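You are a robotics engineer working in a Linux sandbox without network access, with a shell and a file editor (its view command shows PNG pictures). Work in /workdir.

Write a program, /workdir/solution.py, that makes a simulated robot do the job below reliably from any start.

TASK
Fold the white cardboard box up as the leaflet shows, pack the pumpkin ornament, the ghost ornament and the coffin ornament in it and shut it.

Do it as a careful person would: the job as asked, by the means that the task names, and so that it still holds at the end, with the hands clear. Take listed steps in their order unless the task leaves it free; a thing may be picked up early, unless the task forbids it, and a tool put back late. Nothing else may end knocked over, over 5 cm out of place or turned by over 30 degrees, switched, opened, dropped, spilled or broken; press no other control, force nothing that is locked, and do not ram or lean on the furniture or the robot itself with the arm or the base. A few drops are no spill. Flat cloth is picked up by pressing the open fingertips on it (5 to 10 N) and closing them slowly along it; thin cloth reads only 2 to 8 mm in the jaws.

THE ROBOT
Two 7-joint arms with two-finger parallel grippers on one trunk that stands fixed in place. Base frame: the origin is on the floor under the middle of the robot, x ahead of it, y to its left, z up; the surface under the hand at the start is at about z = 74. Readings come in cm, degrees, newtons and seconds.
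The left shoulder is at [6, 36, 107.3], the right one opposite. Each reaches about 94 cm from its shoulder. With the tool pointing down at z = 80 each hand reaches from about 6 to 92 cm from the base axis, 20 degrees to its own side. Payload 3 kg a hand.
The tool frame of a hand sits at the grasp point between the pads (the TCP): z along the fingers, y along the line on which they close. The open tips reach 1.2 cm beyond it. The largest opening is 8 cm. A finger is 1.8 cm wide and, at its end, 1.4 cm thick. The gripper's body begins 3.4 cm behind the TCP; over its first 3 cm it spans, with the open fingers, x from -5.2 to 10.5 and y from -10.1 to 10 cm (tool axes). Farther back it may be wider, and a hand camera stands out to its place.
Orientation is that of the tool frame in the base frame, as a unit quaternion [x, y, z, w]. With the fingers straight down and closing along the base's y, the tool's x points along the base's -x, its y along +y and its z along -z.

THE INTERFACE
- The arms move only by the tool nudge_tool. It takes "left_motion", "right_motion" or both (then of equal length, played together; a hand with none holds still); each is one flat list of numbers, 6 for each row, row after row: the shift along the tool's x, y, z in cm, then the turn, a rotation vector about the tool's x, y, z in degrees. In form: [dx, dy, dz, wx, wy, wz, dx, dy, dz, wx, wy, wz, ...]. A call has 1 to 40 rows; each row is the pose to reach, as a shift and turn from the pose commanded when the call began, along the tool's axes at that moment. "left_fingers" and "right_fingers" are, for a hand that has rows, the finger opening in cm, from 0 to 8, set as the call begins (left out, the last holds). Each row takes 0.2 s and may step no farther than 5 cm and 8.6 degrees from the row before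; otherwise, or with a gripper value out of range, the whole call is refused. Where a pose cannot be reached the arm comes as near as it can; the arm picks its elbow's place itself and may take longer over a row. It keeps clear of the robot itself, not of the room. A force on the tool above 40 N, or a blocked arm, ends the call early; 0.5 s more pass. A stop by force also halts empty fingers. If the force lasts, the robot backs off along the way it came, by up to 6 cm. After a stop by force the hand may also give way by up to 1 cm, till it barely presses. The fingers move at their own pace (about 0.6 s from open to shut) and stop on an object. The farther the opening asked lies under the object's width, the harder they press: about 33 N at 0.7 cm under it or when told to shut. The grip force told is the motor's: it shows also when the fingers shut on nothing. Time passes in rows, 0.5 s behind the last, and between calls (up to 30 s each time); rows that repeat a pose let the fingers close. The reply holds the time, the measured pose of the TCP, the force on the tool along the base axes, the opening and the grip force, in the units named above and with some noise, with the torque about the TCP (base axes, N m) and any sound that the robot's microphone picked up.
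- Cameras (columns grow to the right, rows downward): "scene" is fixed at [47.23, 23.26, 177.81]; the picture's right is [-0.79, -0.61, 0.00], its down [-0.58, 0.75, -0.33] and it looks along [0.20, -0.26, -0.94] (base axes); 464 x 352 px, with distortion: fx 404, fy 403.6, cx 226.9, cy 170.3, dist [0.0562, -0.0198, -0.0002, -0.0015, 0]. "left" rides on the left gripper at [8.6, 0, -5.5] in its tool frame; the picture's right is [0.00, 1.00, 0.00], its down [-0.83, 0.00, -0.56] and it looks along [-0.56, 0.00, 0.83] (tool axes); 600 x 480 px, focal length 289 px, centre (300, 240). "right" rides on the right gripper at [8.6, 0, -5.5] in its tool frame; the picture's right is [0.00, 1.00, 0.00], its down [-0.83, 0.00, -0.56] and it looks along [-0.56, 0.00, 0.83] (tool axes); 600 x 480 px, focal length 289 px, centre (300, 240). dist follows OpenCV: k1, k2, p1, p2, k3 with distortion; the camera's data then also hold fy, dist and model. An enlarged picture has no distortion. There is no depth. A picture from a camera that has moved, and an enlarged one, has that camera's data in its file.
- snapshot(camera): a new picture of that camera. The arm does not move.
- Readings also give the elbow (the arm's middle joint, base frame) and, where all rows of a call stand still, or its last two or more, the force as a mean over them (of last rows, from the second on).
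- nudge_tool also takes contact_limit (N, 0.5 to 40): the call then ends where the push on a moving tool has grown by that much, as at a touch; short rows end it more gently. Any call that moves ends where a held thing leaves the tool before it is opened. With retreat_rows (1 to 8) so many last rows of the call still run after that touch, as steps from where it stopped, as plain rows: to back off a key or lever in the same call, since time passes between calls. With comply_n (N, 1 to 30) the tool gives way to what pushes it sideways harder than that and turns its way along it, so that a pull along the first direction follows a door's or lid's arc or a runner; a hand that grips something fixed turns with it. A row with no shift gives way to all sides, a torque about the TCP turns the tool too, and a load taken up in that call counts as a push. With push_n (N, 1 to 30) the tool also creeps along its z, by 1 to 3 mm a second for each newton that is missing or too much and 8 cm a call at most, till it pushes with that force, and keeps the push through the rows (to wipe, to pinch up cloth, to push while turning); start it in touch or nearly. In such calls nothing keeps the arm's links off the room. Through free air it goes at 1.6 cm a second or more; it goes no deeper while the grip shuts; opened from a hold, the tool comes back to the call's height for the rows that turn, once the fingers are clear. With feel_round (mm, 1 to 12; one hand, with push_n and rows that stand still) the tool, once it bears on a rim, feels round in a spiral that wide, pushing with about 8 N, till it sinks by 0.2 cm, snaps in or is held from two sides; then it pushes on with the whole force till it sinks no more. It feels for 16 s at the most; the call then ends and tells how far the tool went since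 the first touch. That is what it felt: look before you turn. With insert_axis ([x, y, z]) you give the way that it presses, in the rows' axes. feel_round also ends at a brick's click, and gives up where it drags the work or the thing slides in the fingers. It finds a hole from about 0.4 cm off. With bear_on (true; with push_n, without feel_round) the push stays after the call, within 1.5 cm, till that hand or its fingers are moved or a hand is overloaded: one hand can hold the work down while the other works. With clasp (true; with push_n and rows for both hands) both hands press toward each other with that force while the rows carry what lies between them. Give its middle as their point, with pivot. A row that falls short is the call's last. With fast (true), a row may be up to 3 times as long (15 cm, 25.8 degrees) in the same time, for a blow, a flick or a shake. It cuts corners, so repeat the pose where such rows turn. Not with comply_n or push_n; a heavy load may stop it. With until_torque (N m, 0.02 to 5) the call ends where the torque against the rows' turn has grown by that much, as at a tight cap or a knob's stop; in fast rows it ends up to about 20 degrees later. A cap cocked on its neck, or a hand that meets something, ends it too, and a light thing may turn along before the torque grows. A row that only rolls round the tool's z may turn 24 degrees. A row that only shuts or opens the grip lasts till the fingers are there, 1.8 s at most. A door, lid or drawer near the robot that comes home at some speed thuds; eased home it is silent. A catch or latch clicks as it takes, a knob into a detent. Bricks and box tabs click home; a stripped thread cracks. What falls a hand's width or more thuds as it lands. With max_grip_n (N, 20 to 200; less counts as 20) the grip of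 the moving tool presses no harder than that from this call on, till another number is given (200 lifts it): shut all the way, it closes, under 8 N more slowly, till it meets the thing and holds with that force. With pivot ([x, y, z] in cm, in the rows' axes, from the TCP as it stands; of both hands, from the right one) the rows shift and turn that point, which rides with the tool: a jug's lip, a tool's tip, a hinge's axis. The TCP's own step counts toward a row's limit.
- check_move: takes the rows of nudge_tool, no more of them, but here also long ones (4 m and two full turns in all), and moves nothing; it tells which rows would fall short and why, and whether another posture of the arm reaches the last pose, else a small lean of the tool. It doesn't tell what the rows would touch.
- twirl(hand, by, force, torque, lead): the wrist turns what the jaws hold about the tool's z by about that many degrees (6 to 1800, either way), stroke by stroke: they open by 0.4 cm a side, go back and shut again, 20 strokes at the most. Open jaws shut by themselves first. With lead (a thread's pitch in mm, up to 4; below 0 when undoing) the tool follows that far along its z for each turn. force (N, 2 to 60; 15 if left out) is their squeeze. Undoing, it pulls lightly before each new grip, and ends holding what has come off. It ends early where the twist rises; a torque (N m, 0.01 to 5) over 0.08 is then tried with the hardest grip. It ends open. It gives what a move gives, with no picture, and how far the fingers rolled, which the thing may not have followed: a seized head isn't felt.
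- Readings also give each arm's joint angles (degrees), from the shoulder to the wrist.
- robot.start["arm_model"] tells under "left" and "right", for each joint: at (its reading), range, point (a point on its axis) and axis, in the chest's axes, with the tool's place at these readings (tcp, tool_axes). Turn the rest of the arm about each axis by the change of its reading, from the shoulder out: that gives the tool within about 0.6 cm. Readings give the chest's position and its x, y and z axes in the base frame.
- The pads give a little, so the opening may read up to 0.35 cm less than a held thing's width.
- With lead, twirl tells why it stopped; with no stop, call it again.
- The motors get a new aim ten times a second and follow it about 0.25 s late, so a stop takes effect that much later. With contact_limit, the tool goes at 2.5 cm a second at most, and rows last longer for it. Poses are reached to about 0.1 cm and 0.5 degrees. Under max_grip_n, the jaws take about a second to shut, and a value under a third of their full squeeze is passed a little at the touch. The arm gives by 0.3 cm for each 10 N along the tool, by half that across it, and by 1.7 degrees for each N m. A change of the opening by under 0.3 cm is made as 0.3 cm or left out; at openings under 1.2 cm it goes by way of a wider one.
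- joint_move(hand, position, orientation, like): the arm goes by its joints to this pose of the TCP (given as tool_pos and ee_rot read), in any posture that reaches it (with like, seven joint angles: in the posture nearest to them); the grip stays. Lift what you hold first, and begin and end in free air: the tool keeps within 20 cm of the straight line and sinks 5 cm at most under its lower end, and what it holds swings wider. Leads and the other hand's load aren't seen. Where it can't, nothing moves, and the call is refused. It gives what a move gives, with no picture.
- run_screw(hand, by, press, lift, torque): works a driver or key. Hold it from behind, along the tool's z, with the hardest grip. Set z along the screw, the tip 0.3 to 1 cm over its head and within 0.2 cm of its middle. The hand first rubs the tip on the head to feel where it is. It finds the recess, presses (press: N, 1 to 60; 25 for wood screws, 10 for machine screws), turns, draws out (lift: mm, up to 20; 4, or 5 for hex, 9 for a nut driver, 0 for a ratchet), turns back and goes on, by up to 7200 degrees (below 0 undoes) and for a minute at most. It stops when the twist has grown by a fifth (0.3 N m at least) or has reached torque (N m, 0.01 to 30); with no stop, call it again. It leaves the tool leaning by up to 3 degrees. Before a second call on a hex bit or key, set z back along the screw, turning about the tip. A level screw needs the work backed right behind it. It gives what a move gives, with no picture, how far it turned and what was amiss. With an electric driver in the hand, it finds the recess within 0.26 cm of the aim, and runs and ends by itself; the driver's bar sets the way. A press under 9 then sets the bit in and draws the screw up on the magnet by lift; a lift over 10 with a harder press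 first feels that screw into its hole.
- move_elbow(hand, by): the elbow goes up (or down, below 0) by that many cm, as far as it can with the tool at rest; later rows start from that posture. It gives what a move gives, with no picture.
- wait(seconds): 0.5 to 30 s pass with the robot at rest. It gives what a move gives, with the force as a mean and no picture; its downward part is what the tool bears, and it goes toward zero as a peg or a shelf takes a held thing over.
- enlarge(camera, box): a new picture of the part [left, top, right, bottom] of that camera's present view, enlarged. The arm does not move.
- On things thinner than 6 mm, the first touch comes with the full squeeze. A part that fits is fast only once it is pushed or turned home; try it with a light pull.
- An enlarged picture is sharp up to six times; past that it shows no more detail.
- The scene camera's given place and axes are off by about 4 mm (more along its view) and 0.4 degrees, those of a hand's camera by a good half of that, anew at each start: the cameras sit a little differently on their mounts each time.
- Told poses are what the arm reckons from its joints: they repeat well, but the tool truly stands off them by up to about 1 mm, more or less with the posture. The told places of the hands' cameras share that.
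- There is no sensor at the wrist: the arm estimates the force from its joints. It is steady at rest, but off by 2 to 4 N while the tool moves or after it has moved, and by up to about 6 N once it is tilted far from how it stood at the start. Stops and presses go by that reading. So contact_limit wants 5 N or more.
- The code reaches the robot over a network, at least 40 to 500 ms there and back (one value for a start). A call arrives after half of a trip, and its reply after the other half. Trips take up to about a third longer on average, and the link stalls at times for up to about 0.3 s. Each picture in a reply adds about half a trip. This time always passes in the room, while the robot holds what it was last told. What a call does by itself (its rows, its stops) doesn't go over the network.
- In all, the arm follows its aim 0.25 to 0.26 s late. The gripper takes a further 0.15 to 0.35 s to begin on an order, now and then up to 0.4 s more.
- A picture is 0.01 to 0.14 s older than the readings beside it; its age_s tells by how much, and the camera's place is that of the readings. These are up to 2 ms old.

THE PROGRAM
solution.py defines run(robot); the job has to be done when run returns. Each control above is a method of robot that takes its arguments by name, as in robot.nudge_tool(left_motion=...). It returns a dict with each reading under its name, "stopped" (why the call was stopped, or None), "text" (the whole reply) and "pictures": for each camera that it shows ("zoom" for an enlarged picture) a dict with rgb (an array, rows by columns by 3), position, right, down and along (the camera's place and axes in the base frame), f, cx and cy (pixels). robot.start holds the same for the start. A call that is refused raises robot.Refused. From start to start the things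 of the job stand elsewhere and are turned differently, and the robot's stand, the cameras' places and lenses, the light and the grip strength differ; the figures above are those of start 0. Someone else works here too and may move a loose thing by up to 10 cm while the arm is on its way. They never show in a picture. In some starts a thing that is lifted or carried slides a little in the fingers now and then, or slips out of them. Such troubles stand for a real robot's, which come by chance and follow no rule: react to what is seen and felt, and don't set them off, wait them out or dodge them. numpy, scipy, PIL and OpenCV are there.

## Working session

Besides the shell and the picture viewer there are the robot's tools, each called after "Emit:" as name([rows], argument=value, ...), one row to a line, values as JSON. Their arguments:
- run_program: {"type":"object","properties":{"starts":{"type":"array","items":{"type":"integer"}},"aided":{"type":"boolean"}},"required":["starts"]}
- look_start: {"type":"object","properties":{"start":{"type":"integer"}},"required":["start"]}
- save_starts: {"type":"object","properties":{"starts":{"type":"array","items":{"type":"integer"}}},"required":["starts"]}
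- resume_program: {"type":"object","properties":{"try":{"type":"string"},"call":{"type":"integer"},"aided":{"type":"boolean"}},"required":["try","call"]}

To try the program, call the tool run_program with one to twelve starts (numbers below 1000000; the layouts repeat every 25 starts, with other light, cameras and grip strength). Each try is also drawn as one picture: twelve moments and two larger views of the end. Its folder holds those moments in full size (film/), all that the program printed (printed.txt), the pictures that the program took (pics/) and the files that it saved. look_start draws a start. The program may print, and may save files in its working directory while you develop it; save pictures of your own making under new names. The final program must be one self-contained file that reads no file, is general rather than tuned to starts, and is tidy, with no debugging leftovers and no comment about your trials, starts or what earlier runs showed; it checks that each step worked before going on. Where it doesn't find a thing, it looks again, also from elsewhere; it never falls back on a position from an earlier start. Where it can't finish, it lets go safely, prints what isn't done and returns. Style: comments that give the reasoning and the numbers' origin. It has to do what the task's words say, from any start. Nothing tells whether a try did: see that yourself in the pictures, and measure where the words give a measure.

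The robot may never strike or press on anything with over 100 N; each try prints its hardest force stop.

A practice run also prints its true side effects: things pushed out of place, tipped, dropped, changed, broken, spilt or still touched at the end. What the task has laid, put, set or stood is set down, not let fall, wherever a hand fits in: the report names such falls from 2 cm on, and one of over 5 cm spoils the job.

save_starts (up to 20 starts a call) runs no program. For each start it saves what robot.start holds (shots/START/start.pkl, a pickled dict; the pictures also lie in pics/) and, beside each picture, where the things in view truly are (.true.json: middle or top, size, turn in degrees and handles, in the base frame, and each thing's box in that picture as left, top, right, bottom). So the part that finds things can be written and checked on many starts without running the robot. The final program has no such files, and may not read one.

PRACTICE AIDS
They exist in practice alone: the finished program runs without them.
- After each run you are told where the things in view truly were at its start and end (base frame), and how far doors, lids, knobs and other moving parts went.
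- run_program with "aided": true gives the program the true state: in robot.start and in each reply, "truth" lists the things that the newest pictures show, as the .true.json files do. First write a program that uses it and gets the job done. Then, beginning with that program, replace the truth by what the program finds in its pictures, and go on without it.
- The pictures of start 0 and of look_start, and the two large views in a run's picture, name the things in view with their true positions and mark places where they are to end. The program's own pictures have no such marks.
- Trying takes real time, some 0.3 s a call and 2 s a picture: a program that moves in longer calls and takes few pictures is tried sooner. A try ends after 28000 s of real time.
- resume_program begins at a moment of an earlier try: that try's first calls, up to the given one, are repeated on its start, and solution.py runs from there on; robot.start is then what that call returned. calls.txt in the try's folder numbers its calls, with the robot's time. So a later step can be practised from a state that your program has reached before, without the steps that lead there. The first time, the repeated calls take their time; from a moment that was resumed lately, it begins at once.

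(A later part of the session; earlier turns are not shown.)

```bash
cd /workdir; cat src/a_model.py src/c_motion.py
```

```text
"""Fold the mailer box from its flat blank, pack the three ornaments and shut it.

Units are cm, degrees, newtons and seconds. Places on the box are given as (u, v, z):
u runs across it, away from the robot, v along it toward the lid, z up from the table.
"""
from collections import namedtuple
from itertools import cycle

import cv2
import numpy as np
from scipy import ndimage
from scipy.optimize import least_squares
from scipy.spatial.transform import Rotation

UP = np.array([0.0, 0.0, 1.0])
HANDS = ("left", "right")
TABLE = 74.0  # height of the work surface, as the task gives it


class Trouble(Exception):
    """A step did not come out as it should."""


class Dropped(Trouble):
    """The robot reports that what it held has left the fingers."""


# ---------------------------------------------------------------- small maths

def sind(angle):
    return np.sin(np.radians(angle))


def cosd(angle):
    return np.cos(np.radians(angle))


def unit(vector):
    return np.asarray(vector, float) / np.linalg.norm(vector)


def turn(axis, angle):
    """Rotation matrix about an axis."""
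    return Rotation.from_rotvec(unit(axis) * angle, degrees=True).as_matrix()


def wrapped(angle):
    return (angle + 180) % 360 - 180


def ramp(value, low, high):
    """0 at low, 1 at high, and no more beyond them."""
    return np.clip((value - low) / (high - low), 0, 1)


def both_halves(half):
    return half + [(-x, y) for x, y in half[::-1]]


def steps(start, end, size):
    """Evenly spaced values after start up to end, at most size apart."""
    return np.linspace(start, end, max(1, int(np.ceil(abs(end - start) / size))) + 1)[1:]


# -------------------------------------------------------------------- the box

# The die-cut blank, measured in rectified close-up pictures. Each number is a crease.
CARD = 0.28      # thickness
SIDE = 7.65      # u of the side walls' creases
END = 8.15       # v of the front and back walls' creases
EAR = 7.88       # v of the ears' creases
WALL = 4.91      # from a wall's crease to its top
HEIGHT = WALL + CARD / 2
WING = 7.29      # u of the wings' creases
LID = 15.22      # from the lid's crease to the flap's
INNER_END = 18.45  # -v of the inner wall's free edge, between its tabs
FLAP_END = 32.38   # v of the flap's free edge
WING_WIDTH = 4.02
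WHERE = {1: "far", -1: "near"}
WHICH = {1: "back", -1: "front"}


def side_name(su):
    return f"{WHERE[su]} side"


def ear_name(su, sv):
    return f"{WHERE[su]} {WHICH[sv]} ear"


def wing_name(su):
    return f"{WHERE[su]} wing"


def blank_panels():
    """name: (parent, point on its crease, crease axis, convex outline); parents come first."""
    top, flap = END + WALL, END + WALL + LID
    panels = {
        "base": (None, None, None, both_halves([(SIDE, -END), (SIDE, END)])),
        "front wall": ("base", (0, -END), (-1, 0), both_halves([(7.8, -top), (7.8, -END)])),
        "wall top": ("front wall", (0, -top), (-1, 0), both_halves([(7.4, -13.7), (7.4, -top)])),
        "inner wall": ("wall top", (0, -13.7), (-1, 0), both_halves([(7.09, -INNER_END), (7.4, -13.7)])),
        "back wall": ("base", (0, END), (1, 0), both_halves([(SIDE, END), (SIDE, top)])),
        "lid": ("back wall", (0, top), (1, 0), both_halves([(WING, top), (WING, flap)])),
        "flap": ("lid", (0, flap), (1, 0), both_halves([(6.71, flap), (5.55, FLAP_END)])),
    }
    for su in (1, -1):
        def mirrored(outline):
            return [(su * u, v) for u, v in outline][::su]

        panels[side_name(su)] = ("base", (su * SIDE, 0), (0, -su), mirrored(
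            [(SIDE, -EAR), (12.55, -EAR), (12.55, EAR), (SIDE, EAR)]))
        panels[ear_name(su, -1)] = (side_name(su), (0, -EAR), (-1, 0), mirrored(
            [(8, -EAR), (8, -13.8), (11.37, -13.8), (12.36, -11.82), (12.36, -EAR)]))
        panels[ear_name(su, 1)] = (side_name(su), (0, EAR), (1, 0), mirrored(
            [(8, EAR), (12.36, EAR), (12.36, 11.45), (11.37, 13.43), (8, 13.43)]))
        panels[wing_name(su)] = ("lid", (su * WING, 0), (0, -su), mirrored(
            [(WING, 13.7), (8.04, 13.85), (8.85, 14.38), (9.72, 15.3), (10.53, 16.6),
             (11.31, 18.17), (11.31, 26.03), (WING, 27.62)]))
        panels[f"{WHERE[su]} tab"] = ("inner wall", (0, -INNER_END), (-1, 0), mirrored(
            [(2.5, -18.74), (5.9, -18.74), (5.9, -INNER_END), (2.5, -INNER_END)]))
    return {name: (*hinge, np.array(outline)) for name, (*hinge, outline) in panels.items()}


PANELS = blank_panels()
# Once the inner wall's tabs are in their slots, they hold all these creases at fixed angles.
TRAY = {"front wall": 89.5, "wall top": 88, "inner wall": 91,
        **{side_name(su): 89 for su in WHERE}, **{ear_name(su, sv): 90 for su in WHERE for sv in WHICH}}
# Where the three creases at each end of the box come to rest after each stroke.
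FRONT_SHAPES = {stroke: dict(zip(("front wall", "wall top", "inner wall"), angles)) for stroke, angles in
                (("lifted", (0, 7, 0)), ("raised", (51, 32, 3)), ("rolled", (52, 48, 58)))}
BACK_SHAPES = {stroke: dict(zip(("back wall", "lid", "flap"), angles)) for stroke, angles in
               (("raised", (21, 0, 62)), ("swung", (48, 41, 62)), ("shut", (88, 92, 87)))}


def hanging_on(creases):
    """The panels that move with any of these creases."""
    family = list(creases)
    for name, (parent, *_) in PANELS.items():
        if parent in family and name not in family:
            family.append(name)
    return family


def apart_from(creases):
    return [name for name in PANELS if name not in hanging_on(creases)]


def within(outline, points):
    """Which points lie inside a convex, anticlockwise outline."""
    along = np.roll(outline, -1, axis=0) - outline
    offset = points[:, None, :2] - outline
    return (along[:, 0] * offset[..., 1] - along[:, 1] * offset[..., 0] >= 0).all(axis=1)


class Box:
    """Where the box stands and how far each crease is folded."""

    def __init__(self, x, y, yaw, angles=None):
        self.x, self.y, self.yaw = x, y, wrapped(yaw)
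        self.angles = dict(angles or {})
        self.locked = self.angles.get("front wall", 0) > 82  # unlocked, it springs much further back
        if self.locked:
            self.angles.update(TRAY)
        self.origin = np.array([x, y, TABLE])
        self.v = np.array([-sind(yaw), cosd(yaw), 0.0])
        self.lid_side = 1 if self.v[1] > 0 else -1  # +1 with the lid to the robot's left
        self.u = np.cross(self.v, UP) * self.lid_side
        # Each hand works at the end that lies on its own side, so the arms never cross.
        self.back, self.front = HANDS[::self.lid_side]

    def at(self, u, v, z):
        return self.origin + self.u * u + self.v * v + UP * z

    def holds(self, point):
        """Whether a thing with its middle there is well inside the walls."""
        return max(abs((point - self.origin) @ axis) for axis in (self.u, self.v)) < 6.8

    def moved(self, x, y, yaw):
        return Box(x, y, yaw, self.angles)

    def folded(self, angles):
        return Box(self.x, self.y, self.yaw, {**self.angles, **angles})

    def frames(self):
        """name: (matrix, offset) that take a point of the flat blank to the base frame."""
        frames = {"base": (np.column_stack([self.u, self.v, UP]), self.origin)}
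        for name, (parent, point, axis, _) in PANELS.items():
            if parent:
                fold = turn([*axis, 0], self.angles.get(name, 0))
                point = np.array([*point, CARD / 2])
                matrix, offset = frames[parent]
                frames[name] = (matrix @ fold, matrix @ (point - fold @ point) + offset)
        return frames

    def corners(self):
        """name: the panel's corners in the base frame."""
        return {name: np.insert(PANELS[name][3], 2, CARD / 2, axis=1) @ matrix.T + offset
                for name, (matrix, offset) in self.frames().items()}


# --------------------------------------------------------------------- motion

# The hand in its tool frame, from the robot's description and from touching the table.
TIP = 1.18       # the fingertips end this far beyond the tool's point
THICK = 1.38     # a fingertip, along the closing line
HALF_WIDE = 0.9  # half a fingertip, across that line
PALM = -3.4
CAMERA = np.array([8.6, 0, -5.5])
STIFFNESS = 33   # N for each cm by which a hand stays behind its aim
SHOULDER = {"left": np.array([6, 36, 0]), "right": np.array([6, -36, 0])}  # seen from above
CLEAR = TABLE + 16  # at this height the tool's point passes over everything on the mat


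class Pose(namedtuple("Pose", "place axes")):
    def shifted(self, shift):
        return Pose(self.place + shift, self.axes)

    def up(self, rise):
        return self.shifted(UP * rise)

    def at_least(self, height):
        return self.up(max(0, height - self.place[2]))

    def turned(self, centre, axis, angle):
        matrix = turn(axis, angle)
        return Pose(centre + matrix @ (self.place - centre), matrix @ self.axes)


def tool_axes(fingers, camera):
    """The tool's axes from where its fingers point and on which side its camera is."""
    z = unit(fingers)
    x = unit(camera - z * (camera @ z))
    return np.column_stack([x, np.cross(z, x), z])


def leaning(lean, toward, camera_on_top=True):
    """Axes of a hand that leans that way and closes across it."""
    camera = UP * sind(lean) - toward * cosd(lean)
    return tool_axes(-toward * sind(lean) - UP * cosd(lean), camera if camera_on_top else -camera)


def upright(heading):
    """Axes of a hand that points down, its camera turned that far from the robot's side."""
    return tool_axes(-UP, -np.array([cosd(heading), sind(heading), 0]))


def heading_of(axes):
    return np.degrees(np.arctan2(-axes[1, 0], -axes[0, 0]))


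def tip_corners(axes, opening=0):
    """The corners of the fingers' ends, from the tool's point."""
    return np.array([[x, side * (opening / 2 + y), TIP] for x in (-HALF_WIDE, HALF_WIDE)
                     for side in (-1, 1) for y in (0, THICK)]) @ axes.T


def resting(axes, point, opening=0):
    """The pose in which the fingertips' lowest edge has its middle on the point."""
    corners = tip_corners(axes, opening)
    return Pose(point - corners[corners[:, 2] < corners[:, 2].min() + 0.02].mean(0), axes)


def part_at(axes, part, point):
    """The pose that puts a part of the hand, given in the tool frame, on the point."""
    return Pose(point - axes @ part, axes)


def against(axes, crease, flat, angle, radius):
    """Shut fingers against the outer face of a panel, which lay along flat and stands at angle."""
    along, outward = flat * cosd(angle) + UP * sind(angle), flat * sind(angle) - UP * cosd(angle)
    corners = tip_corners(axes)
    gaps = corners @ outward
    weights = np.exp((gaps.min() - gaps) / 0.12)  # so the touch passes smoothly from corner to corner
    touch = weights @ corners / weights.sum()
    touch += outward * (gaps.min() - touch @ outward)
    return Pose(crease + along * radius + outward * CARD / 2 - touch, axes)


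def between(start, way, step, swing):
    """Poses from start through the way, at most step cm and swing degrees apart."""
    rows = []
    for end in way:
        spin = Rotation.from_matrix(start.axes.T @ end.axes).as_rotvec()
        size = max(np.linalg.norm(end.place - start.place) / step, np.degrees(np.linalg.norm(spin)) / swing)
        rows += [Pose(start.place + (end.place - start.place) * share,
                      start.axes @ Rotation.from_rotvec(spin * share).as_matrix())
                 for share in steps(0, 1, 1 / max(1, size - 1e-6))]
        start = end
    return rows


class Arms:
    """Moves the hands through poses in the base frame.

    The robot takes rows relative to the pose it was last told, so that aim is kept here. A hand
    presses by being aimed into the work, and how far it lags behind tells the force more finely
    than the force reading does.
    """

    def __init__(self, robot):
        self.robot, self.reading = robot, robot.start
        self.aim = {hand: self.pose(hand) for hand in HANDS}
        self.clicks = 0

    def pose(self, hand):
        return Pose(np.array(self.reading[f"{hand}_tool_pos"], float),
                    Rotation.from_quat(self.reading[f"{hand}_ee_rot"]).as_matrix())

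    def lag(self, hand):
        return self.pose(hand).place - self.aim[hand].place

    def opening(self, hand):
        return self.reading[f"{hand}_grip_width"]

    def wait(self, seconds):
        self.reading = self.robot.wait(seconds=seconds)

    def motion(self, hand, rows):
        place, axes = self.aim[hand]
        return {f"{hand}_motion": [round(float(number), 4) for row in rows for number in (
            *axes.T @ (row.place - place), *Rotation.from_matrix(axes.T @ row.axes).as_rotvec(degrees=True))]}

    def reaches(self, hand, way):
        return "every row is in reach" in self.robot.check_move(**self.motion(hand, way))["text"]

    def move(self, hand, *way, fingers=None, step=3.5, swing=8, hold=0, **options):
        """Go through the poses, step cm in each 0.2 s row, and stay for hold rows."""
        rows = between(self.aim[hand], way or [self.aim[hand]], step, swing)
        rows += rows[-1:] * hold
        if fingers is not None:
            options[f"{hand}_fingers"] = fingers
        while rows:
            batch, rows = rows[:40], rows[40:]
            self.reading = self.robot.nudge_tool(**self.motion(hand, batch), **options)
            options.pop(f"{hand}_fingers", None)
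            text, stopped = self.reading["text"], self.reading["stopped"]
            self.clicks += sum(line.count("click") for line in text.splitlines() if line.startswith("heard"))
            if stopped:  # a stop leaves both hands aimed where they are
                self.aim = {each: self.pose(each) for each in HANDS}
                raise (Dropped if "held thing" in stopped else Trouble)(stopped)
            if "out of reach" in text:
                self.aim[hand] = self.pose(hand)
                raise Trouble(f"the {hand} hand fell short of a pose")
            self.aim[hand] = batch[-1]

    def work(self, hand, *way, **options):
        """A move with card between the fingers; card that gives is taken for a dropped thing."""
        way = way or [self.aim[hand]]
        for _ in range(3):
            try:
                return self.move(hand, *way, **options)
            except Dropped:
                way = way[-1:]
        raise Trouble("the card keeps slipping from the fingers")

    def fly(self, hand, pose, fingers=None, height=CLEAR):
        """Up, across and down to a pose in free air."""
        start, end = self.aim[hand].at_least(height), pose.at_least(height)
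        if start.place[2] > self.aim[hand].place[2]:
            self.move(hand, start)
        headings = heading_of(start.axes), heading_of(end.axes)
        # The wrist can't swing the camera round by the far side.
        by_way = [Pose((start.place + end.place) / 2, upright(np.mean(headings)))] * int(np.ptp(headings) > 100)
        self.move(hand, *by_way, end, fingers=fingers)
        if end.place[2] > pose.place[2]:
            self.move(hand, pose, step=1.3)  # slow enough for the force stop to act in time

    def park(self, hand):
        """Beside the table, out of the other hand's way and view. A joint move also makes the aim exact."""
        pose = Pose(SHOULDER[hand] * [1, 1.15, 1] + [32, 0, TABLE + 26], upright(0))
        # It is set upright while still well out; leaning close to the shoulder, it would twist the arm.
        aside = pose.shifted([np.clip(self.aim[hand].place[0] - pose.place[0], 0, 18), 0, 0])
        self.move(hand, self.aim[hand].at_least(CLEAR), Pose(aside.place, self.aim[hand].axes))
        self.fly(hand, aside)
        self.move(hand, pose)
        self.reading = self.robot.joint_move(
            hand=hand, position=pose.place.tolist(), orientation=Rotation.from_matrix(pose.axes).as_quat().tolist(),
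            like=self.robot.start[f"{hand}_joint angles"])

    def raise_elbow(self, hand):
        """An elbow that has drifted inward would bring the wrist down on the other arm."""
        self.reading = self.robot.move_elbow(hand=hand, by=10)

    def feel(self, hand, pose, depth):
        """Sink from the pose, 10 N at a time, till the hand rests on something. Gives its height."""
        self.move(hand, pose, step=0.5, hold=1)
        idle = self.lag(hand)[2]
        for sunk in steps(0, depth, 0.3):
            self.move(hand, pose.up(-sunk), step=0.2, hold=1)
            if self.lag(hand)[2] - idle > 0.13:
                return self.pose(hand).place[2]
        raise Trouble(f"the {hand} hand felt nothing where it should have touched")

    def press(self, hand, pose, force, touching=False):
        """Press down on what lies at the pose with about that force, and stay so."""
        self.work(hand, pose.up(0 if touching else 0.4), step=0.4, hold=2)
        idle = 0 if touching else self.reading[f"{hand}_force"][2]
        # A loaded arm gives outward by 0.015 cm for each N, so the aim is drawn in by as much.
        inward = unit((SHOULDER[hand] - pose.place) * [1, 1, 0]) * 0.015
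        depth, expected = 0.25, 5
        for _ in range(6):
            self.work(hand, pose.up(-depth).shifted(inward * expected), step=0.2, hold=3)
            felt = self.reading[f"{hand}_force"][2] - idle
            if felt > force - 3:
                return
            deeper = min(0.7, (force - felt) / STIFFNESS)
            depth, expected = depth + deeper, min(force, felt + 28 * deeper)
        if felt < force / 2:
            raise Trouble(f"the {hand} hand found nothing to press on")

    def release(self, hand):
        """End a press and rise clear."""
        here = Pose(self.pose(hand).place, self.aim[hand].axes)
        self.work(hand, here.up(0.2), here.up(1.5), step=0.4)
```

```bash
cd /workdir; sed -n 1,400p src/e_job.py
```

```text
# -------------------------------------------------------------------- the job

# A crease keeps about 0.62 of a bend that is held for some seconds, so a panel that is to stay
# upright has to be bent to 150 degrees or more. It then springs back to rest; under least it is redone.
Bend = namedtuple("Bend", "angle seconds rest least")
SIDE_BEND = Bend(151, 7, 83, 72)  # the ears' roots meet the floor, so a side goes no further
EAR_BEND = Bend(160, 3, 90, 80)
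WING_BEND = Bend(168, 5, 94, 85)
# The lid has no catch. Bent no further than this, the flap springs against the inner wall
# hard enough to hold the lid shut.
FLAP_BEND = Bend(112, 3, 62, 48)

WALL_X = 61      # of the base's middle: here the left arm reaches the far side's edge,
WING_X = 63.5    # and here the near wing's edge is still over the table
FRONT_ROOM = 22.5  # mat needed from the base's middle: to get under the inner wall,
FLAP_ROOM = 37     # to get under the flap,
LID_STATION = 33   # and how far out a hand must be to rise while the other holds the lid
# In the task's order: (u, v) of each ornament in the box and whether the fingers close along v there.
# The fingers are 2.5 cm thick at the walls' top, so the last one goes in crosswise.
SLOTS = {"pumpkin": (3.2, 1.8, True), "ghost": (-3.2, 2.3, True), "coffin": (-1.8, -3.1, False)}
GRIP_HEIGHT = 0.75  # fingertips above an ornament's underside, so that in the box the palm clears the walls


class Job(Lookout):
    def __init__(self, robot):
        super().__init__(robot)
        self.fallen = {}  # where an ornament has slipped from the fingers

    # ---- holding and moving the box

    def hold_down(self, hand, v, lean):
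        """Pin the card to the table; 28 N holds it against the 10 N it takes to lift an edge."""
        pose = resting(leaning(lean, self.outward(hand)), self.box.at(0, v, CARD))
        self.fly(hand, pose.up(1.2), fingers=0)
        self.press(hand, pose, 28)

    def palm_over(self, hand, distance, lean):
        """Hover with the palm across both side walls. Gives the pose in which it lies on them."""
        axes = leaning(lean, self.outward(hand), camera_on_top=False)
        pose = part_at(axes, [2, 0, PALM], self.box.origin + self.outward(hand) * distance + UP * HEIGHT)
        self.station(hand, axes, fingers=0)
        self.fly(hand, pose.up(1.5))
        return pose

    def pinch(self, hand, grip):
        self.fly(hand, grip.up(3.5), fingers=4)
        self.move(hand, grip, step=1)
        self.work(hand, fingers=0, hold=4)

    def pinch_front_wall(self):
        """Take the locked tray by its double wall. Gives the front hand's pose."""
        grip = Pose(self.box.at(0, -7.83, 3.9), tool_axes(-UP, -self.box.u))
        self.station(self.box.front, grip.axes)
        self.pinch(self.box.front, grip)
        return grip

    def unpinch(self, hand):
        self.work(hand, fingers=3.5, hold=3)
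        self.move(hand, self.aim[hand].up(5))

    def tilt_box(self, grip, angle, hold=2):
        """Stand the pinched box on its front edge, its back that many degrees up."""
        box = self.box
        self.work(box.front, grip.turned(box.at(0, -END - CARD / 2, 0), np.cross(box.v, UP), angle), swing=2, hold=hold)

    def shift_box(self, x, y):
        """Take the box by a wall and set it down at (x, y), with the lid straight to one side."""
        box = self.box
        swing = wrapped(90 - 90 * box.lid_side - box.yaw)
        if np.hypot(x - box.x, y - box.y) < 1.2 and abs(swing) < 3:
            return
        if box.locked:
            hand, grip = box.front, self.pinch_front_wall()
        else:  # by a side wall, abreast of the blank's middle
            place = box.at(-SIDE if self.angle(side_name(-1)) > SIDE_BEND.least else SIDE, 5, 3.7)
            hand, grip = "left", Pose(place, toward_shoulder("left", place, box.v))
            self.pinch(hand, grip)

        # While the box turns, its ends are kept inside the free strip.
        stages = [box.moved(box.x + (x - box.x) * share, box.y + (y - box.y) * share, box.yaw + swing * share)
                  for share in np.linspace(0, 1, 9)]
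        spans = [np.concatenate(list(stage.corners().values()))[:, 1] for stage in stages]
        bounds = np.r_[self.strip, spans[0], spans[-1]]
        way = []
        for stage, span in zip(stages, spans):
            aside = max(0, bounds.min() - span.min()) - max(0, span.max() - bounds.max())
            way.append(grip.turned(box.origin, UP, stage.yaw - box.yaw)
                       .shifted(stage.origin - box.origin + [0, aside, 0.25]))
        self.move(hand, *way, way[-1].up(-0.25), step=1.2, swing=4, hold=1)
        self.unpinch(hand)
        self.box = stages[-1]
        self.look(hand, out=9)

    def make_room(self, x, y, front_room, lid_room):
        """Shift the box as near to (x, y) as leaves that much of the free strip on each side of its middle."""
        right, left = (front_room, lid_room)[::self.box.lid_side]
        # Where the strip is too narrow, the left is the side to give: the mat ends before the shirts begin.
        y = max(min(y, self.strip[1] - left), self.strip[0] + right)
        for _ in range(2):  # a second time only if the wall slid in the fingers
            self.shift_box(x, y)

    # ---- bending a panel

    def lift_edge(self, hand, axes, crease, flat, length, lag=0.33, height=CLEAR):
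        """Lift a flat panel, which no finger gets under, by the friction on its cut edge.

        crease is a point on the table under the crease and flat the way the panel lies from it.
        The backs of the shut fingers push on the edge with about 10 N and rise along its arc.
        Gives how much further in than expected the edge was felt.
        """
        lead = (tip_corners(axes) @ -flat).max() - resting(axes, np.zeros(3)).place @ flat

        def at(out, up):  # the leading finger's back that far out, the tips that far up
            return resting(axes, crease + flat * (out + lead) + UP * up)

        # The edge is under 3 mm high, so the tips slide in on the table, which is found by touch.
        beside, on_top = at(length + 0.7, 0), at(length - 1.5 - lead, CARD)
        self.fly(hand, beside.up(1.2), fingers=0, height=height)
        try:
            level = self.feel(hand, beside.up(0.35), 0.9) - beside.place[2] - 0.08
        except Trouble:
            level = -np.inf
        if level < -0.3:  # more than the arm's error: they are beyond the table's rim and have to pass just over it
            self.move(hand, beside.up(1.2), on_top.up(1), step=1)
            level = self.feel(hand, on_top.up(0.35), 0.9) - on_top.place[2] + 0.05
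            self.move(hand, on_top.up(0.6), beside.up(1), step=1)
        self.move(hand, beside.up(level), step=0.2, hold=1)
        bite = 0.45
        for _ in range(4):
            self.move(hand, at(length - bite, level), step=0.22, hold=1)
            missing = lag - self.lag(hand) @ flat
            if missing < 0.05:
                break
            bite += min(0.45, 1.6 * missing)
        further = np.clip(bite - self.lag(hand) @ flat - 0.1, 0, 0.6)  # the box gives by 0.1 cm
        # Past 45 degrees the edge slides off the finger; the panel then stays at about 15.
        self.move(hand, *(at((length - bite - min(0.15, angle / 100)) * cosd(angle),
                             level + (length - 0.3) * sind(angle)) for angle in steps(0, 45, 14 / length)), hold=1)
        self.move(hand, at(length + 2, length * sind(45)), step=0.6)
        return further

    def bend_inward(self, hand, name, axes, crease, flat, length, bend, height=CLEAR):
        """Lift a side or a wing, then get under it and bend it far past upright."""
        if self.angle(name) < 10:
            tilted = turn(np.cross(flat, UP), 3) @ axes  # so that the trailing finger can't catch on the table's rim
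            crease = crease - flat * self.lift_edge(hand, tilted, crease, flat, length, height=height)
        radius = length - 1.1

        def at(out, up):  # the shut fingers' leading back that far out from the crease
            return resting(axes, crease + flat * (out + THICK) + UP * up)

        def pushing(angle):  # up to upright the panel's edge slides on the finger, then the tip on the panel
            if angle <= 90:
                return at(length * cosd(angle) + CARD / 2 * sind(angle), max(0.3, length * sind(angle) - 1.15))
            return at(radius * cosd(angle) + CARD / 2 * sind(angle),
                      radius * sind(angle) + CARD / 2 * (1 - cosd(angle)))

        if self.angle(name) >= 10:
            self.fly(hand, at(length + 2, 3), fingers=0, height=height)
        self.move(hand, at(length + 1, 0.3), pushing(10), step=1)
        self.move(hand, *map(pushing, steps(10, bend.angle, 5)), hold=2)
        self.wait(bend.seconds)
        self.move(hand, *map(pushing, steps(bend.angle, 70, 9)), at(length * cosd(70) + 0.5, length + 1), hold=1)
        self.box = self.box.folded({name: bend.rest})

    def expect(self, creases, least):
        low = [name for name in creases if self.angle(name) < least]
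        if low:
            raise Trouble(f"the {' and the '.join(low)} did not stay bent")

    # ---- leaflet step 2: the sides

    def side_plan(self):
        """Which side to raise next, and which hand holds: the first way that both arms reach."""
        for su in (-1, 1):
            if self.angle(side_name(su)) >= SIDE_BEND.least:
                continue
            for holder, lifter in (HANDS[::-1], HANDS):
                toward = self.outward(holder)
                # Both poses are taken 2 cm too far out, to have some reach to spare.
                hold = resting(leaning(45, toward), self.box.origin + toward * 11.8 + [2, 0, 0])
                lift = resting(leaning(30, -toward), self.box.at(su * 16, 0, 0) + toward * 6.5 + [2, 0, 0])
                if all(self.reaches(hand, [pose.at_least(CLEAR), pose])
                       for hand, pose in ((holder, hold), (lifter, lift))):
                    return su, holder, lifter
        raise Trouble("no side is in reach")

    def raise_side(self):
        su, holder, lifter = self.side_plan()
        end = 1 if holder == self.box.back else -1
        self.hold_down(holder, 11.8 * end, 45)
        self.look_down(lifter)
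        # The push comes as near to the holding hand as the side's length allows, or the blank would turn.
        self.bend_inward(lifter, side_name(su), leaning(30, self.outward(lifter)),
                         self.box.at(su * SIDE, 6.5 * end, 0), self.box.u * su, WALL, SIDE_BEND)
        self.release(holder)
        self.look_down(lifter, side_name(su), u=7 * su - 7)  # so that the wall is not seen edge-on
        self.park(holder)
        self.park(lifter)
        self.expect([side_name(su)], SIDE_BEND.least)

    def raise_sides(self):
        """The first where the blank lies; it then serves as a handle to bring the other in reach."""
        def standing():
            return sum(self.angle(side_name(su)) >= SIDE_BEND.least for su in (1, -1))

        if not standing():
            self.raise_side()
        self.make_room(WALL_X, max(self.box.y, 10), FRONT_ROOM, FLAP_END + 1)  # y for the left arm's sake
        if standing() < 2:
            self.park("left")
            self.raise_side()

    # ---- leaflet step 3: the ears

    def fold_ear(self, hand, su, sv):
        box = self.box
        axes = leaning(30, box.v * sv)
        corners = tip_corners(axes)
        middle = corners.mean(0) * [1, 1, 0] + UP * corners[:, 2].min()

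        def pushing(angle, up=2.6):  # 4.2 cm out on the ear, at half its height
            along = box.v * sv * cosd(angle) - box.u * su * sind(angle)
            outside = box.u * su * cosd(angle) + box.v * sv * sind(angle)
            gap = CARD / 2 + ((corners - middle) @ -outside).max()
            return Pose(box.at(su * 7.95, sv * EAR, up) + along * 4.2 + outside * gap - middle, axes)

        self.fly(hand, pushing(-15, 7), fingers=0, height=TABLE + 10)
        self.move(hand, pushing(-15), step=1.5)
        self.move(hand, *map(pushing, steps(-15, EAR_BEND.angle, 8)), hold=1)
        self.wait(EAR_BEND.seconds)
        self.move(hand, *map(pushing, steps(EAR_BEND.angle, 70, 14)), pushing(70, 7), hold=1)
        self.box = box.folded({ear_name(su, sv): EAR_BEND.rest})

    def fold_ears(self, sv):
        """Both ears at one end, while the other hand's palm keeps the sides from tipping."""
        worker, holder = (self.box.back, self.box.front)[::sv]
        ears = [ear_name(su, sv) for su in (1, -1)]
        self.press(holder, self.palm_over(holder, 5.5, 25), 20)
        self.look(worker)
        for su in (1, -1):
            if self.angle(ear_name(su, sv)) < EAR_BEND.least:
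                self.fold_ear(worker, su, sv)
        self.release(holder)
        self.station(holder)
        self.look(worker, *ears, out=23)  # so that they are not seen edge-on
        self.expect(ears, EAR_BEND.least)

    # ---- leaflet steps 4 to 6: the front wall

    def jaws(self, inward, up, tilt, opening):
        """Fingers that close along v and point tilt degrees into the box.

        The inner finger's tip is inward from the front wall's crease and up from the table.
        """
        box = self.box
        axes = tool_axes(box.v * sind(tilt) - UP * cosd(tilt), -box.u)
        closing = box.v * cosd(tilt) + UP * sind(tilt)
        return Pose(box.at(0, inward - END, up) - closing * opening / 2 - axes[:, 2] * TIP, axes)

    def square_sides(self):
        """Draw the sides upright by the front ears and hold them so, or the front wall would wedge."""
        box = self.box
        palm = self.palm_over(box.back, 6.5, 30)
        if self.angle("inner wall") > 30:  # bent over once already, it covers the ears
            return self.press(box.back, palm, 24)
        on_ears = Pose(box.at(0, -EAR, 4.45 + TIP), leaning(0, -box.v, camera_on_top=False))
        self.station(box.front, on_ears.axes, fingers=8)
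        self.fly(box.front, on_ears.up(1.1))
        self.move(box.front, on_ears.up(0.2), step=0.2, hold=1)
        self.work(box.front, on_ears, fingers=6.2, hold=5)
        self.press(box.back, palm, 24)
        self.move(box.front, on_ears.up(3), step=1)
        self.box = box.folded({side_name(1): 90, side_name(-1): 90})

    def raise_front_wall(self):
        """Stand the wall up and start the bend at its top; it falls back to about 50 degrees."""
        box, hand, further = self.box, self.box.front, 0
        if box.corners()["inner wall"][:, 2].max() < TABLE + 0.9:
            axes = self.jaws(0, 0, -6, 0).axes
            self.station(hand, axes)
            further = self.lift_edge(hand, axes, box.at(0, -END - WALL, 0), -box.v, INNER_END - END - WALL, lag=0.3)

        def tip(inward, up, lean=25):
            return part_at(leaning(lean, -box.v), [HALF_WIDE, 0, TIP], box.at(0, inward + further - END, up))

        self.move(hand, tip(-12, 7, 0).shifted(-box.v * 2), fingers=0)
        self.move(hand, tip(-11.3, 4, 0), tip(-11.3, 1, 0), step=1.5)
        self.move(hand, tip(-11.2, 0.25, 0), step=0.3)
        # Under the free edge, then on an arc of 6.4 cm round the wall's crease, just above its top.
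        self.move(hand, tip(-10.05, 0.3, 3), tip(-9.75, 1.1, 12), tip(-9.15, 2.3, 22), tip(-8, 3.4), tip(-6.3, 4.3),
                  tip(-4.6, 4.8), tip(-3.2, 5.7), tip(-1.6, 6.35), tip(0, 6.5), tip(0.7, 6.5),
                  step=0.5, swing=4, hold=1)
        self.wait(3)
        self.move(hand, tip(1.2, 7.6), tip(2.6, 7.3), tip(3.6, 6.2), step=0.5, hold=6)
        self.move(hand, tip(1, 8), tip(-3, 9), tip(-7, 10), step=1.2, hold=1)
        self.box = box.folded(FRONT_SHAPES["raised"])
        # The other palm pins the box and hides most of it, so only the angle is taken from this picture.
        if scan_crease(self.box, self.view(hand), "front wall").angles["front wall"] < 35:
            raise Trouble("the front wall did not stay up")

    def roll_front_wall(self):
        """The outer finger stands the wall up while the inner one folds the inner wall down over the ears."""
        box, hand = self.box, self.box.front

        def at(*place):  # 5 cm off the middle, so the fingers take in an ear and one of the tabs
            return self.jaws(*place).shifted(box.u * -5)

        self.move(hand, at(-7.5, 9, 5, 4.6), at(-6.5, 7.4, 5, 4.6), fingers=4.6)
        self.move(hand, at(-2.3, 7.4, 15, 4.6), at(-0.2, 6.9, 30, 4.6), at(1.6, 6.6, 36, 4.6), at(3.6, 6.4, 36, 4.6),
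                  step=0.5, swing=3, hold=1)
        self.move(hand, at(3.1, 6.2, 36, 4.6), at(3.3, 5.52, 32, 4.6), step=0.5, swing=3, hold=1)
        for place in ((3.26, 4.4, 26, 4.2), (3, 3.6, 20, 3.6), (2.63, 3, 15, 3), (2.8, 1.3, 3, 3), (1.9, 1.25, 0, 2.1)):
            self.work(hand, at(*place), fingers=place[3], step=0.35, swing=3, hold=2)
        self.release(box.back)  # the sides must be free to give for the last of the fold

    def seat_tabs(self):
        """With the fingers astride the double wall: squeeze its tabs over their slots and press them in."""
        box, hand = self.box, self.box.front

        def astride(up):
            return self.jaws(1.7, up, 0, 2.1).shifted(box.u * -5)

        self.work(hand, astride(1.25), step=0.4)
        for _ in range(3):
            # The tabs scrape over the floor. Told to shut, the fingers stop at that drag with little
            # force, so they are asked in step by step till the wall has its finished 0.9 cm.
            for _ in range(5):
                width = self.opening(hand)
                self.work(hand, fingers=width - 0.7 if width > 1.9 else 0, hold=4)
                if self.opening(hand) < 1.15:
                    break
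            # Eased just enough to slide, they keep the tabs there while the palm comes down on the top.
            self.work(hand, fingers=0.97, hold=3)
            self.press(hand, astride(0.8), 28, touching=True)
            self.work(hand, astride(1.25), step=0.3)
            if self.clicks >= 2:
                break
        self.work(hand, fingers=8, hold=4)  # a wall that is not locked would cling to narrower fingers
        self.move(box.back, self.aim[box.back].shifted(self.aim[box.back].axes[:, 2] * -8))
        self.move(hand, astride(7), step=1.2)
        self.station(box.back, out=LID_STATION)
        self.box = box.folded(TRAY if self.clicks else FRONT_SHAPES["rolled"])
        self.look(hand, "front wall", out=11)
        if not self.box.locked:
            raise Trouble("the front wall sprang open")
        # The flat palm leaves the top 10 degrees short of level; a fingertip over each tab does the rest.
        top = resting(leaning(0, -box.v), self.box.at(0, -7.7, HEIGHT + 0.25), 7)
        self.fly(hand, top.up(1.2), fingers=7)
        self.press(hand, top, 30)
        self.release(hand)

    def lock_front_wall(self):
        """Each of the two tabs clicks as it goes home."""
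        box = self.box
        if box.locked:
            above = self.jaws(2.1, 7, 0, 3).shifted(box.u * -5)
            self.station(box.front, above.axes, fingers=3)
            self.fly(box.front, above)
        else:
            self.square_sides()
            self.look(box.front)
            if self.angle("front wall") < 30:
                self.raise_front_wall()
        try:
            if not box.locked:
                self.roll_front_wall()
            self.seat_tabs()
        except Trouble:
            self.work(box.front, fingers=8, hold=4)
            raise
        if self.clicks < 2:
            raise Trouble("the inner wall's tabs did not click home")

    # ---- leaflet step 7: the back wall

    def make_room_for_lid(self):
        """The arms have most room with the lid before the robot's middle."""
        self.make_room(WING_X, -20 * self.box.lid_side, END + 5, FLAP_ROOM)
        self.station(self.box.back, out=LID_STATION)

    def behind_lid(self, axes, wall, lid, radius):
        """Shut fingers against the lid's outer face, radius from its crease, with wall and lid at these angles."""
        crease = self.box.at(0, END + WALL * cosd(wall), CARD / 2 + WALL * sind(wall))
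        return against(axes, crease, self.box.v, wall + lid, radius)

    def measure_back_wall(self):
        """One hand sees the tray and the other the lid."""
        self.measure(self.view(self.box.front, out=9) + self.view(self.box.back, out=LID_STATION), ["back wall"])

    def raise_back_wall(self):
        """Push the wall upright against the ears. Nothing holds it there yet, so it springs back half way."""
        self.make_room_for_lid()
        box, hand, axes = self.box, self.box.back, leaning(45, self.box.v)

        def pushing(wall):  # 2 cm inside the flap's edge; under this push the lid's own crease gives by 13 degrees
            return self.behind_lid(axes, wall, 13, LID + 2)

        # A push on the edge of so long a panel would buckle it, so the box is tilted till a finger fits under.
        self.station(hand, axes, fingers=0, out=LID_STATION)
```

```bash
cd /workdir; sed -n 400,740p src/e_job.py
```

```text
        self.station(hand, axes, fingers=0, out=LID_STATION)
        grip = self.pinch_front_wall()
        self.tilt_box(grip, 15)
        outside = pushing(5).shifted(box.v * 4.5)
        self.move(hand, outside.up(7))
        self.move(hand, outside, pushing(5), step=1.2, hold=1)
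        self.tilt_box(grip, 0)
        self.move(hand, *map(pushing, steps(5, 90, 4)), hold=10)
        self.move(hand, *map(pushing, steps(90, 12, 6)), pushing(12).shifted(box.v * 4), hold=1)
        self.unpinch(box.front)
        self.box = box.folded({"back wall": 39, "lid": 3})
        self.measure_back_wall()
        self.expect(["back wall"], 28)

    # ---- leaflet step 8: the flap and the wings

    def lay_lid_back(self):
        """Their creases are stiffer than the wall's, so to be bent they need the table under the lid."""
        self.make_room_for_lid()
        box, hand = self.box, self.box.back

        def on_lid(angle):  # by the flap's crease, so that the hand's body stays beyond the flap's edge
            return resting(leaning(0, box.v), box.at(0, END + 19 * cosd(angle), CARD + 19 * sind(angle)))

        grip = self.pinch_front_wall()
        self.fly(hand, on_lid(52), fingers=0, height=TABLE + 23)
        self.move(hand, *map(on_lid, steps(52, 3, 5)), hold=1)
        # Pressed only flat, the wall keeps enough spring to tip the tray; this takes it 13 degrees further.
        self.tilt_box(grip, 8, hold=10)
        self.tilt_box(grip, 0)
        self.unpinch(box.front)
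        self.box = box.folded({"back wall": 0})
        self.measure_back_wall()
        if self.angle("back wall") > 8:
            raise Trouble("the lid does not lie on the table")

    def fold_flap(self):
        box, hand = self.box, self.box.back
        crease = box.at(-4.2, END + WALL + LID, 0)  # off the middle, to pass the other hand's camera
        length = FLAP_END - END - WALL - LID

        def tip(out, up, lean):
            return part_at(leaning(lean, box.v), [HALF_WIDE, 0, TIP], crease + box.v * out + UP * up)

        def pushing(angle):
            return against(leaning(42, box.v), crease + UP * CARD / 2, box.v, angle, 3.1)

        if self.angle("flap") < 10:
            axes = tool_axes(box.v * sind(6) - UP * cosd(6), -box.u)
            self.station(hand, axes, out=LID_STATION)
            crease -= box.v * self.lift_edge(hand, axes, crease, box.v, length)
            self.move(hand, self.aim[hand].up(2).shifted(box.v * 2), step=1.5)
        self.move(hand, tip(7, 4, 0), tip(5, 1, 0), fingers=0, step=1.5)
        self.move(hand, tip(4.8, 0.25, 0), step=0.3)
        self.move(hand, tip(3.9, 0.35, 3), tip(3.4, 1.3, 15), tip(2.3, 2.3, 30), step=0.4, swing=4)
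        self.move(hand, *map(pushing, steps(50, FLAP_BEND.angle, 5)), swing=4, hold=2)
        self.wait(FLAP_BEND.seconds)
        self.move(hand, *map(pushing, steps(FLAP_BEND.angle, 50, 9)), pushing(50).up(4).shifted(box.v), hold=1)
        self.box = box.folded({"flap": FLAP_BEND.rest})

    def fold_wing(self, su):
        # The hands are too close here for this one to rise, so it comes and goes low, by the flap.
        box, hand = self.box, self.box.back
        axes = leaning(32, box.v)  # which also keeps the two wrists apart
        gate = Pose(box.at(su * 11, 31, 6.5), axes)
        self.move(hand, gate)
        self.raise_elbow(hand)
        self.move(hand, Pose(box.at(su * 12, 23, 6.5), axes))
        self.bend_inward(hand, wing_name(su), axes, box.at(su * WING, 23, 0), box.u * su, WING_WIDTH, WING_BEND,
                         height=gate.place[2])
        self.move(hand, self.aim[hand].at_least(gate.place[2]), gate)

    def fold_lid_panels(self):
        self.make_room_for_lid()
        back, front = self.box.back, self.box.front
        self.station(front, leaning(38, -self.box.v))
        self.hold_down(front, 17.5, 38)
        self.look(back, out=LID_STATION)
        wings = [wing_name(su) for su in (1, -1)]
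        for su in (1, -1):
            if self.angle(wing_name(su)) < WING_BEND.least:
                self.fold_wing(su)
        self.look(back, *wings, out=LID_STATION)
        self.expect(wings, WING_BEND.least)  # now, since a bent flap would be in the leaning hand's way
        if self.angle("flap") < FLAP_BEND.least:
            self.fold_flap()
        self.look(back, "flap", out=LID_STATION)
        self.release(front)
        self.station(front)
        self.expect(["flap"], FLAP_BEND.least)

    # ---- packing

    def bring_in_reach(self):
        """Upright, the right hand reaches 80 cm from its shoulder, and the slots lie up to 3.5 cm off the middle."""
        shoulder = SHOULDER["right"]
        if np.linalg.norm((self.box.origin - shoulder)[:2]) > 76.5:
            # The bent flap ends at v = 30.2, and a finger beside an ornament stands 2 cm over the board's edge.
            y = self.strip[0] + (33 if self.box.lid_side < 0 else FRONT_ROOM)
            x = shoulder[0] + np.sqrt(75.5 ** 2 - (y - shoulder[1]) ** 2)
            self.shift_box(np.clip(x, WALL_X - 2, WING_X), y)
        self.station("left", leaning(33, self.outward("left")), out=LID_STATION)

    def take(self, name, middle, head):
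        """Grip the ornament across its width. Gives the pose at which it rests on what it lay on."""
        ornament = ORNAMENTS[name]
        axes = toward_shoulder("right", middle, head)
        low = part_at(axes, [0, 0, TIP], (middle + head * ornament.grip) * [1, 1, 0] + UP * TABLE)
        self.move("right", low.up(5), fingers=ornament.width + 1.4)
        self.move("right", low.up(2.4), step=1)
        grip = low.up(self.feel("right", low.up(1.25), 1.7) - low.place[2] + GRIP_HEIGHT)
        self.move("right", grip, step=0.5)
        self.work("right", fingers=0, hold=6, max_grip_n=25)
        if abs(self.opening("right") - ornament.width) > 0.8:
            raise Trouble(f"the fingers did not get the {name}")
        return grip

    def set_down(self, name, pose):
        """By touch, since it may have slid in the fingers and a fallen one may lie underneath."""
        self.move("right", pose.up(2.6), step=1)
        self.feel("right", pose.up(2.3 if self.fallen else 0.6), 2.9 if self.fallen else 1.2)
        self.move("right", Pose(self.pose("right").place, pose.axes), step=0.3)
        self.move("right", fingers=ORNAMENTS[name].width + 0.7, hold=4, max_grip_n=200)
        self.move("right", pose.up(6), step=1.2)

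    def lay_flat(self, name):
        """Gives middle and head of an ornament that has fallen on its face or, till tipped over, on its edge."""
        near = self.fallen[name]
        for _ in range(3):
            patch, plan = self.find_fallen(name, near)
            if patch.width > 2.8 or self.box.holds(patch.middle):  # flat they are 3.8 wide or more, on edge 1.8
                return match_ornament(name, plan, patch)[1:]
            # The fingertips pass just over anything that lies flat, and push it back the way it came.
            way = patch.across * np.sign(patch.across @ (near - patch.middle))
            start = part_at(toward_shoulder("right", patch.middle, np.cross(way, UP)), [0, 0, TIP],
                            (patch.middle - way * 4) * [1, 1, 0] + UP * (TABLE + 2.9))
            self.fly("right", start.up(3), fingers=0)
            self.move("right", start, start.shifted(way * 4.5), step=0.5, hold=3)
        raise Trouble(f"the {name} will not lie flat")

    def carry(self, name, middle, head):
        """From where it lies to its slot. Gives the place and the line along which it was laid."""
        grip = self.take(name, middle, head)
        u, v, along_v = SLOTS[name]
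        top = max(corners[:, 2].max() for corners in self.box.corners().values())
        height = top + 0.8 + GRIP_HEIGHT + TIP  # no higher than the walls and the wings need
        try:
            self.look("left", out=14)
            self.station("left", out=LID_STATION)
            slot = self.box.at(u, v, CARD + GRIP_HEIGHT)
            axes = toward_shoulder("right", slot, self.box.u if along_v else self.box.v)
            end = part_at(axes, [(middle - grip.place) @ grip.axes[:, 0], 0, TIP], slot)
            self.move("right", grip.at_least(height), step=1.2)
            self.move("right", end.at_least(height), step=2.5, swing=6)
        except Dropped:
            raise
        except Trouble:  # it is put back, not dropped, before the next attempt
            self.move("right", grip.at_least(height), step=2.5)
            self.set_down(name, grip)
            raise
        self.set_down(name, end)
        return slot + UP, axes[:, 0]

    def pack(self, name):
        self.bring_in_reach()
        face_up = self.find_ornament(name)
        if not face_up and name not in self.fallen:
            raise Trouble(f"the {name} is nowhere to be seen")
        middle, head = face_up or self.lay_flat(name)
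        if self.box.holds(middle):
            return
        try:
            place, line = self.carry(name, middle, head)
        except Dropped:
            self.fallen[name] = self.pose("right").place * [1, 1, 0] + UP * ORNAMENT_TOP
            raise
        # One that is face down can't be told from the card so well; it was felt down to the floor, though.
        found = self.inspect(name, place, line) if face_up else (place,)
        if not found or not self.box.holds(found[0]):
            raise Trouble(f"the {name} does not lie in the box")

    # ---- leaflet step 9: the lid

    def raise_lid(self):
        """By the near wing, far enough that it stays 20 degrees up and a finger gets under it."""
        box, hand = self.box, self.box.back
        grip = Pose(box.at(-WING, 21.5, 3.9), leaning(46, box.v))  # palm clear of the wing and of the flap

        def swung(angle):
            return grip.turned(box.at(0, END, CARD / 2), np.cross(box.v, UP), angle)

        self.fly(hand, grip.up(5), fingers=2.4)
        self.move(hand, grip, step=1)
        self.work(hand, fingers=0, hold=4)
        self.move(hand, *map(swung, steps(0, 66, 4)), hold=10)
        self.move(hand, *map(swung, steps(66, 31, 6)), hold=1)
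        self.work(hand, fingers=2.4, hold=3)
        self.move(hand, self.aim[hand].up(6))
        self.box = box.folded(BACK_SHAPES["raised"])
        self.look(hand, "back wall", out=LID_STATION)
        self.expect(["back wall"], 15)

    def swing_lid_over(self):
        """Push the back wall upright and the lid past it, ending with a press on the crease between them."""
        box, hand = self.box, self.box.back

        def pushing(wall, lid, radius, lean):
            return self.behind_lid(leaning(lean, box.v, camera_on_top=False), wall, lid, radius)

        # Angles of the back wall and the lid, the finger's place on the lid and its lean. The wall's
        # crease is the weaker, so it is upright before the wings come down between the sides.
        keys = np.array([(18, 0, 13.6, 42), (45, 3, 13.6, 42), (79, 9, 13, 42), (90, 20, 12, 40),
                         (90, 40, 6, 35), (90, 50, 3, 30), (90, 58, 1.5, 28)])
        if self.angle("lid") > 30:  # once bent, it would give first and bring the wings down on the back ears
            keys = np.array([(self.angle("back wall") - 8, self.angle("lid"), 1.5, 45), (90, 50, 1.5, 35), keys[-1]])
        start = pushing(*keys[0])
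        self.station(hand, start.axes, fingers=0, out=LID_STATION)
        self.move(hand, start.shifted(box.v * 5), start, step=1.5)
        for a, b in zip(keys, keys[1:]):
            size = max(abs((b - a)[:2].sum()) / 4, abs(b[2] - a[2]) / 0.8)
            self.move(hand, *(pushing(*a + (b - a) * share) for share in steps(0, 1, 1 / size)))
        crease = part_at(leaning(28, box.v, camera_on_top=False), [0.55, 0, TIP], box.at(0, 8.22, 5.17))
        self.press(hand, crease, 20, touching=True)
        self.box = box.folded(BACK_SHAPES["swung"])

    def tuck_flap(self):
        """One finger brings the lid down while the other bends the flap in to pass the wall's top."""
        box, hand = self.box, self.box.front

        def ray(angle):
            return np.array([cosd(angle), sind(angle)])

        def cupping(lid):  # the upper finger 2 cm before the flap's crease, the lower 2 cm down the flap
            hinge, flap = np.array([2 * END + 0.3, HEIGHT]), lid + 106
            upper = hinge + (LID - 2) * ray(lid) + CARD / 2 * ray(lid - 90)
            span = upper - (hinge + LID * ray(lid) + 2 * ray(flap) + CARD / 2 * ray(flap - 90))
            return *upper, np.degrees(np.arctan2(span[1], span[0])), np.linalg.norm(span)

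        start = self.jaws(*cupping(153))
        away = start.up(4).shifted(box.v * -9)
        self.move(hand, self.aim[hand].up(1).shifted(box.v * -6), Pose(away.place, self.aim[hand].axes))
        self.move(hand, away, start.shifted(start.axes[:, 2] * -3), fingers=cupping(153)[3])
        self.move(hand, start, step=0.4, hold=1)
        for first in (153, 160, 160, 160):
            self.move(hand, *(self.jaws(*cupping(lid)) for lid in range(first, 168)), hold=1)
            if self.lag(hand)[2] < 0.3:
                break
            # The flap has landed on the wall's top, so the box stands a little further off.
            self.move(hand, self.jaws(*cupping(160)), step=0.4)
            self.box = box.moved(*self.box.at(0, 0.3, 0)[:2], box.yaw)
        else:
            raise Trouble("the flap does not pass the front wall")
        inward, up, tilt, _ = cupping(167)
        self.work(hand, self.jaws(inward, up, tilt - 8, 5.5), fingers=5.5, step=0.5, hold=2)

    def press_lid_home(self):
        hand = self.box.front
        self.move(hand, self.jaws(3.3, 5.6, 15, 5.5), step=0.3, swing=2, hold=1)
        self.move(hand, self.jaws(3.3, HEIGHT - 0.2, 15, 5.5), step=0.2, hold=10)

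    def lid_angle(self):
        """180 when the lid lies level on the box."""
        return self.angle("back wall") + self.angle("lid")

    def shut(self):
        back, front = self.box.back, self.box.front
        self.station(back, out=LID_STATION)
        if self.lid_angle() < 150:
            # Leaning this far, the front hand holds the box and stays out of the lid's way.
            on_wall = resting(leaning(55, -self.box.v), self.box.at(0, -EAR, HEIGHT + 0.05), 5)
            self.station(front, on_wall.axes, fingers=5)
            self.fly(front, on_wall.up(1.2))
            self.press(front, on_wall, 16)
            if self.angle("back wall") < 18:
                self.look(back, out=LID_STATION)
                self.raise_lid()
            self.swing_lid_over()
            self.release(front)
            self.tuck_flap()
        else:  # the flap is in already and only the last push is lacking
            above = self.jaws(3.3, 10, 15, 5.5)
            self.station(front, above.axes, fingers=5.5)
            self.fly(front, above)
        self.press_lid_home()
        for hand in (back, front):
            self.release(hand)
            self.station(hand)
        self.wait(5)  # a lid that isn't held by its flap opens within this time
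        self.box = self.box.folded(BACK_SHAPES["shut"])
        self.look(back, *BACK_SHAPES["shut"], out=12)  # from here a raised lid would stand out against the mat
        if self.lid_angle() < 175:
            raise Trouble("the lid did not stay shut")

    # ---- when something goes wrong

    def let_go(self):
        """Open a little, back away along the fingers, and then each hand to its own side."""
        for stage in ("open", "back", "aside"):
            for hand, side in zip(HANDS, (1, -1)):
                here = self.pose(hand)
                try:
                    if stage == "open":
                        self.move(hand, here, fingers=min(8, self.opening(hand) + 1), step=0.5, hold=3,
                                  max_grip_n=200)
                    elif here.place[2] < CLEAR:
                        shift = here.axes[:, 2] * -4 if stage == "back" else np.array([0, 8 * side, 6])
                        self.move(hand, here.shifted(shift), step=1)
                except Trouble:
                    pass  # a hand that is stopped here still gets its next stage


def run(robot):
    job = Job(robot)
    # What is to be done, the step that does it, and the creases that it may leave at any angle.
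    plan = [
        ("find the blank", lambda: job.strip or job.find_box(), ()),
        ("raise the sides", job.raise_sides, [side_name(su) for su in (1, -1)]),
        ("fold the back ears", lambda: job.fold_ears(1), [ear_name(su, 1) for su in (1, -1)]),
        ("fold the front ears", lambda: job.fold_ears(-1), [ear_name(su, -1) for su in (1, -1)]),
        ("lock the front wall", job.lock_front_wall, ["front wall", "wall top", "inner wall"]),
        ("raise the back wall", job.raise_back_wall, ["back wall"]),
        ("lay the lid back", job.lay_lid_back, ["back wall"]),
        ("fold the flap and the wings", job.fold_lid_panels, ["flap", wing_name(1), wing_name(-1)]),
        *((f"pack the {name}", lambda name=name: job.pack(name), ()) for name in SLOTS),
        ("shut the lid", job.shut, ["back wall", "lid", "flap"]),
        ("take the hands away", lambda: [job.park(hand) for hand in HANDS], ()),
    ]
    for number, (what, step, creases) in enumerate(plan):
        for attempt in range(4):
            try:
                if attempt:
                    job.find_box(creases)
                step()
                break
            except (Trouble, robot.Refused, ValueError) as trouble:  # the last if a picture gives nothing to fit
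                print(f"Trying to {what}: {trouble}")
                job.let_go()
        else:
            print("Not done:", "; ".join(entry[0] for entry in plan[number:]))
            return
    print("The box is folded, packed and shut.")
```

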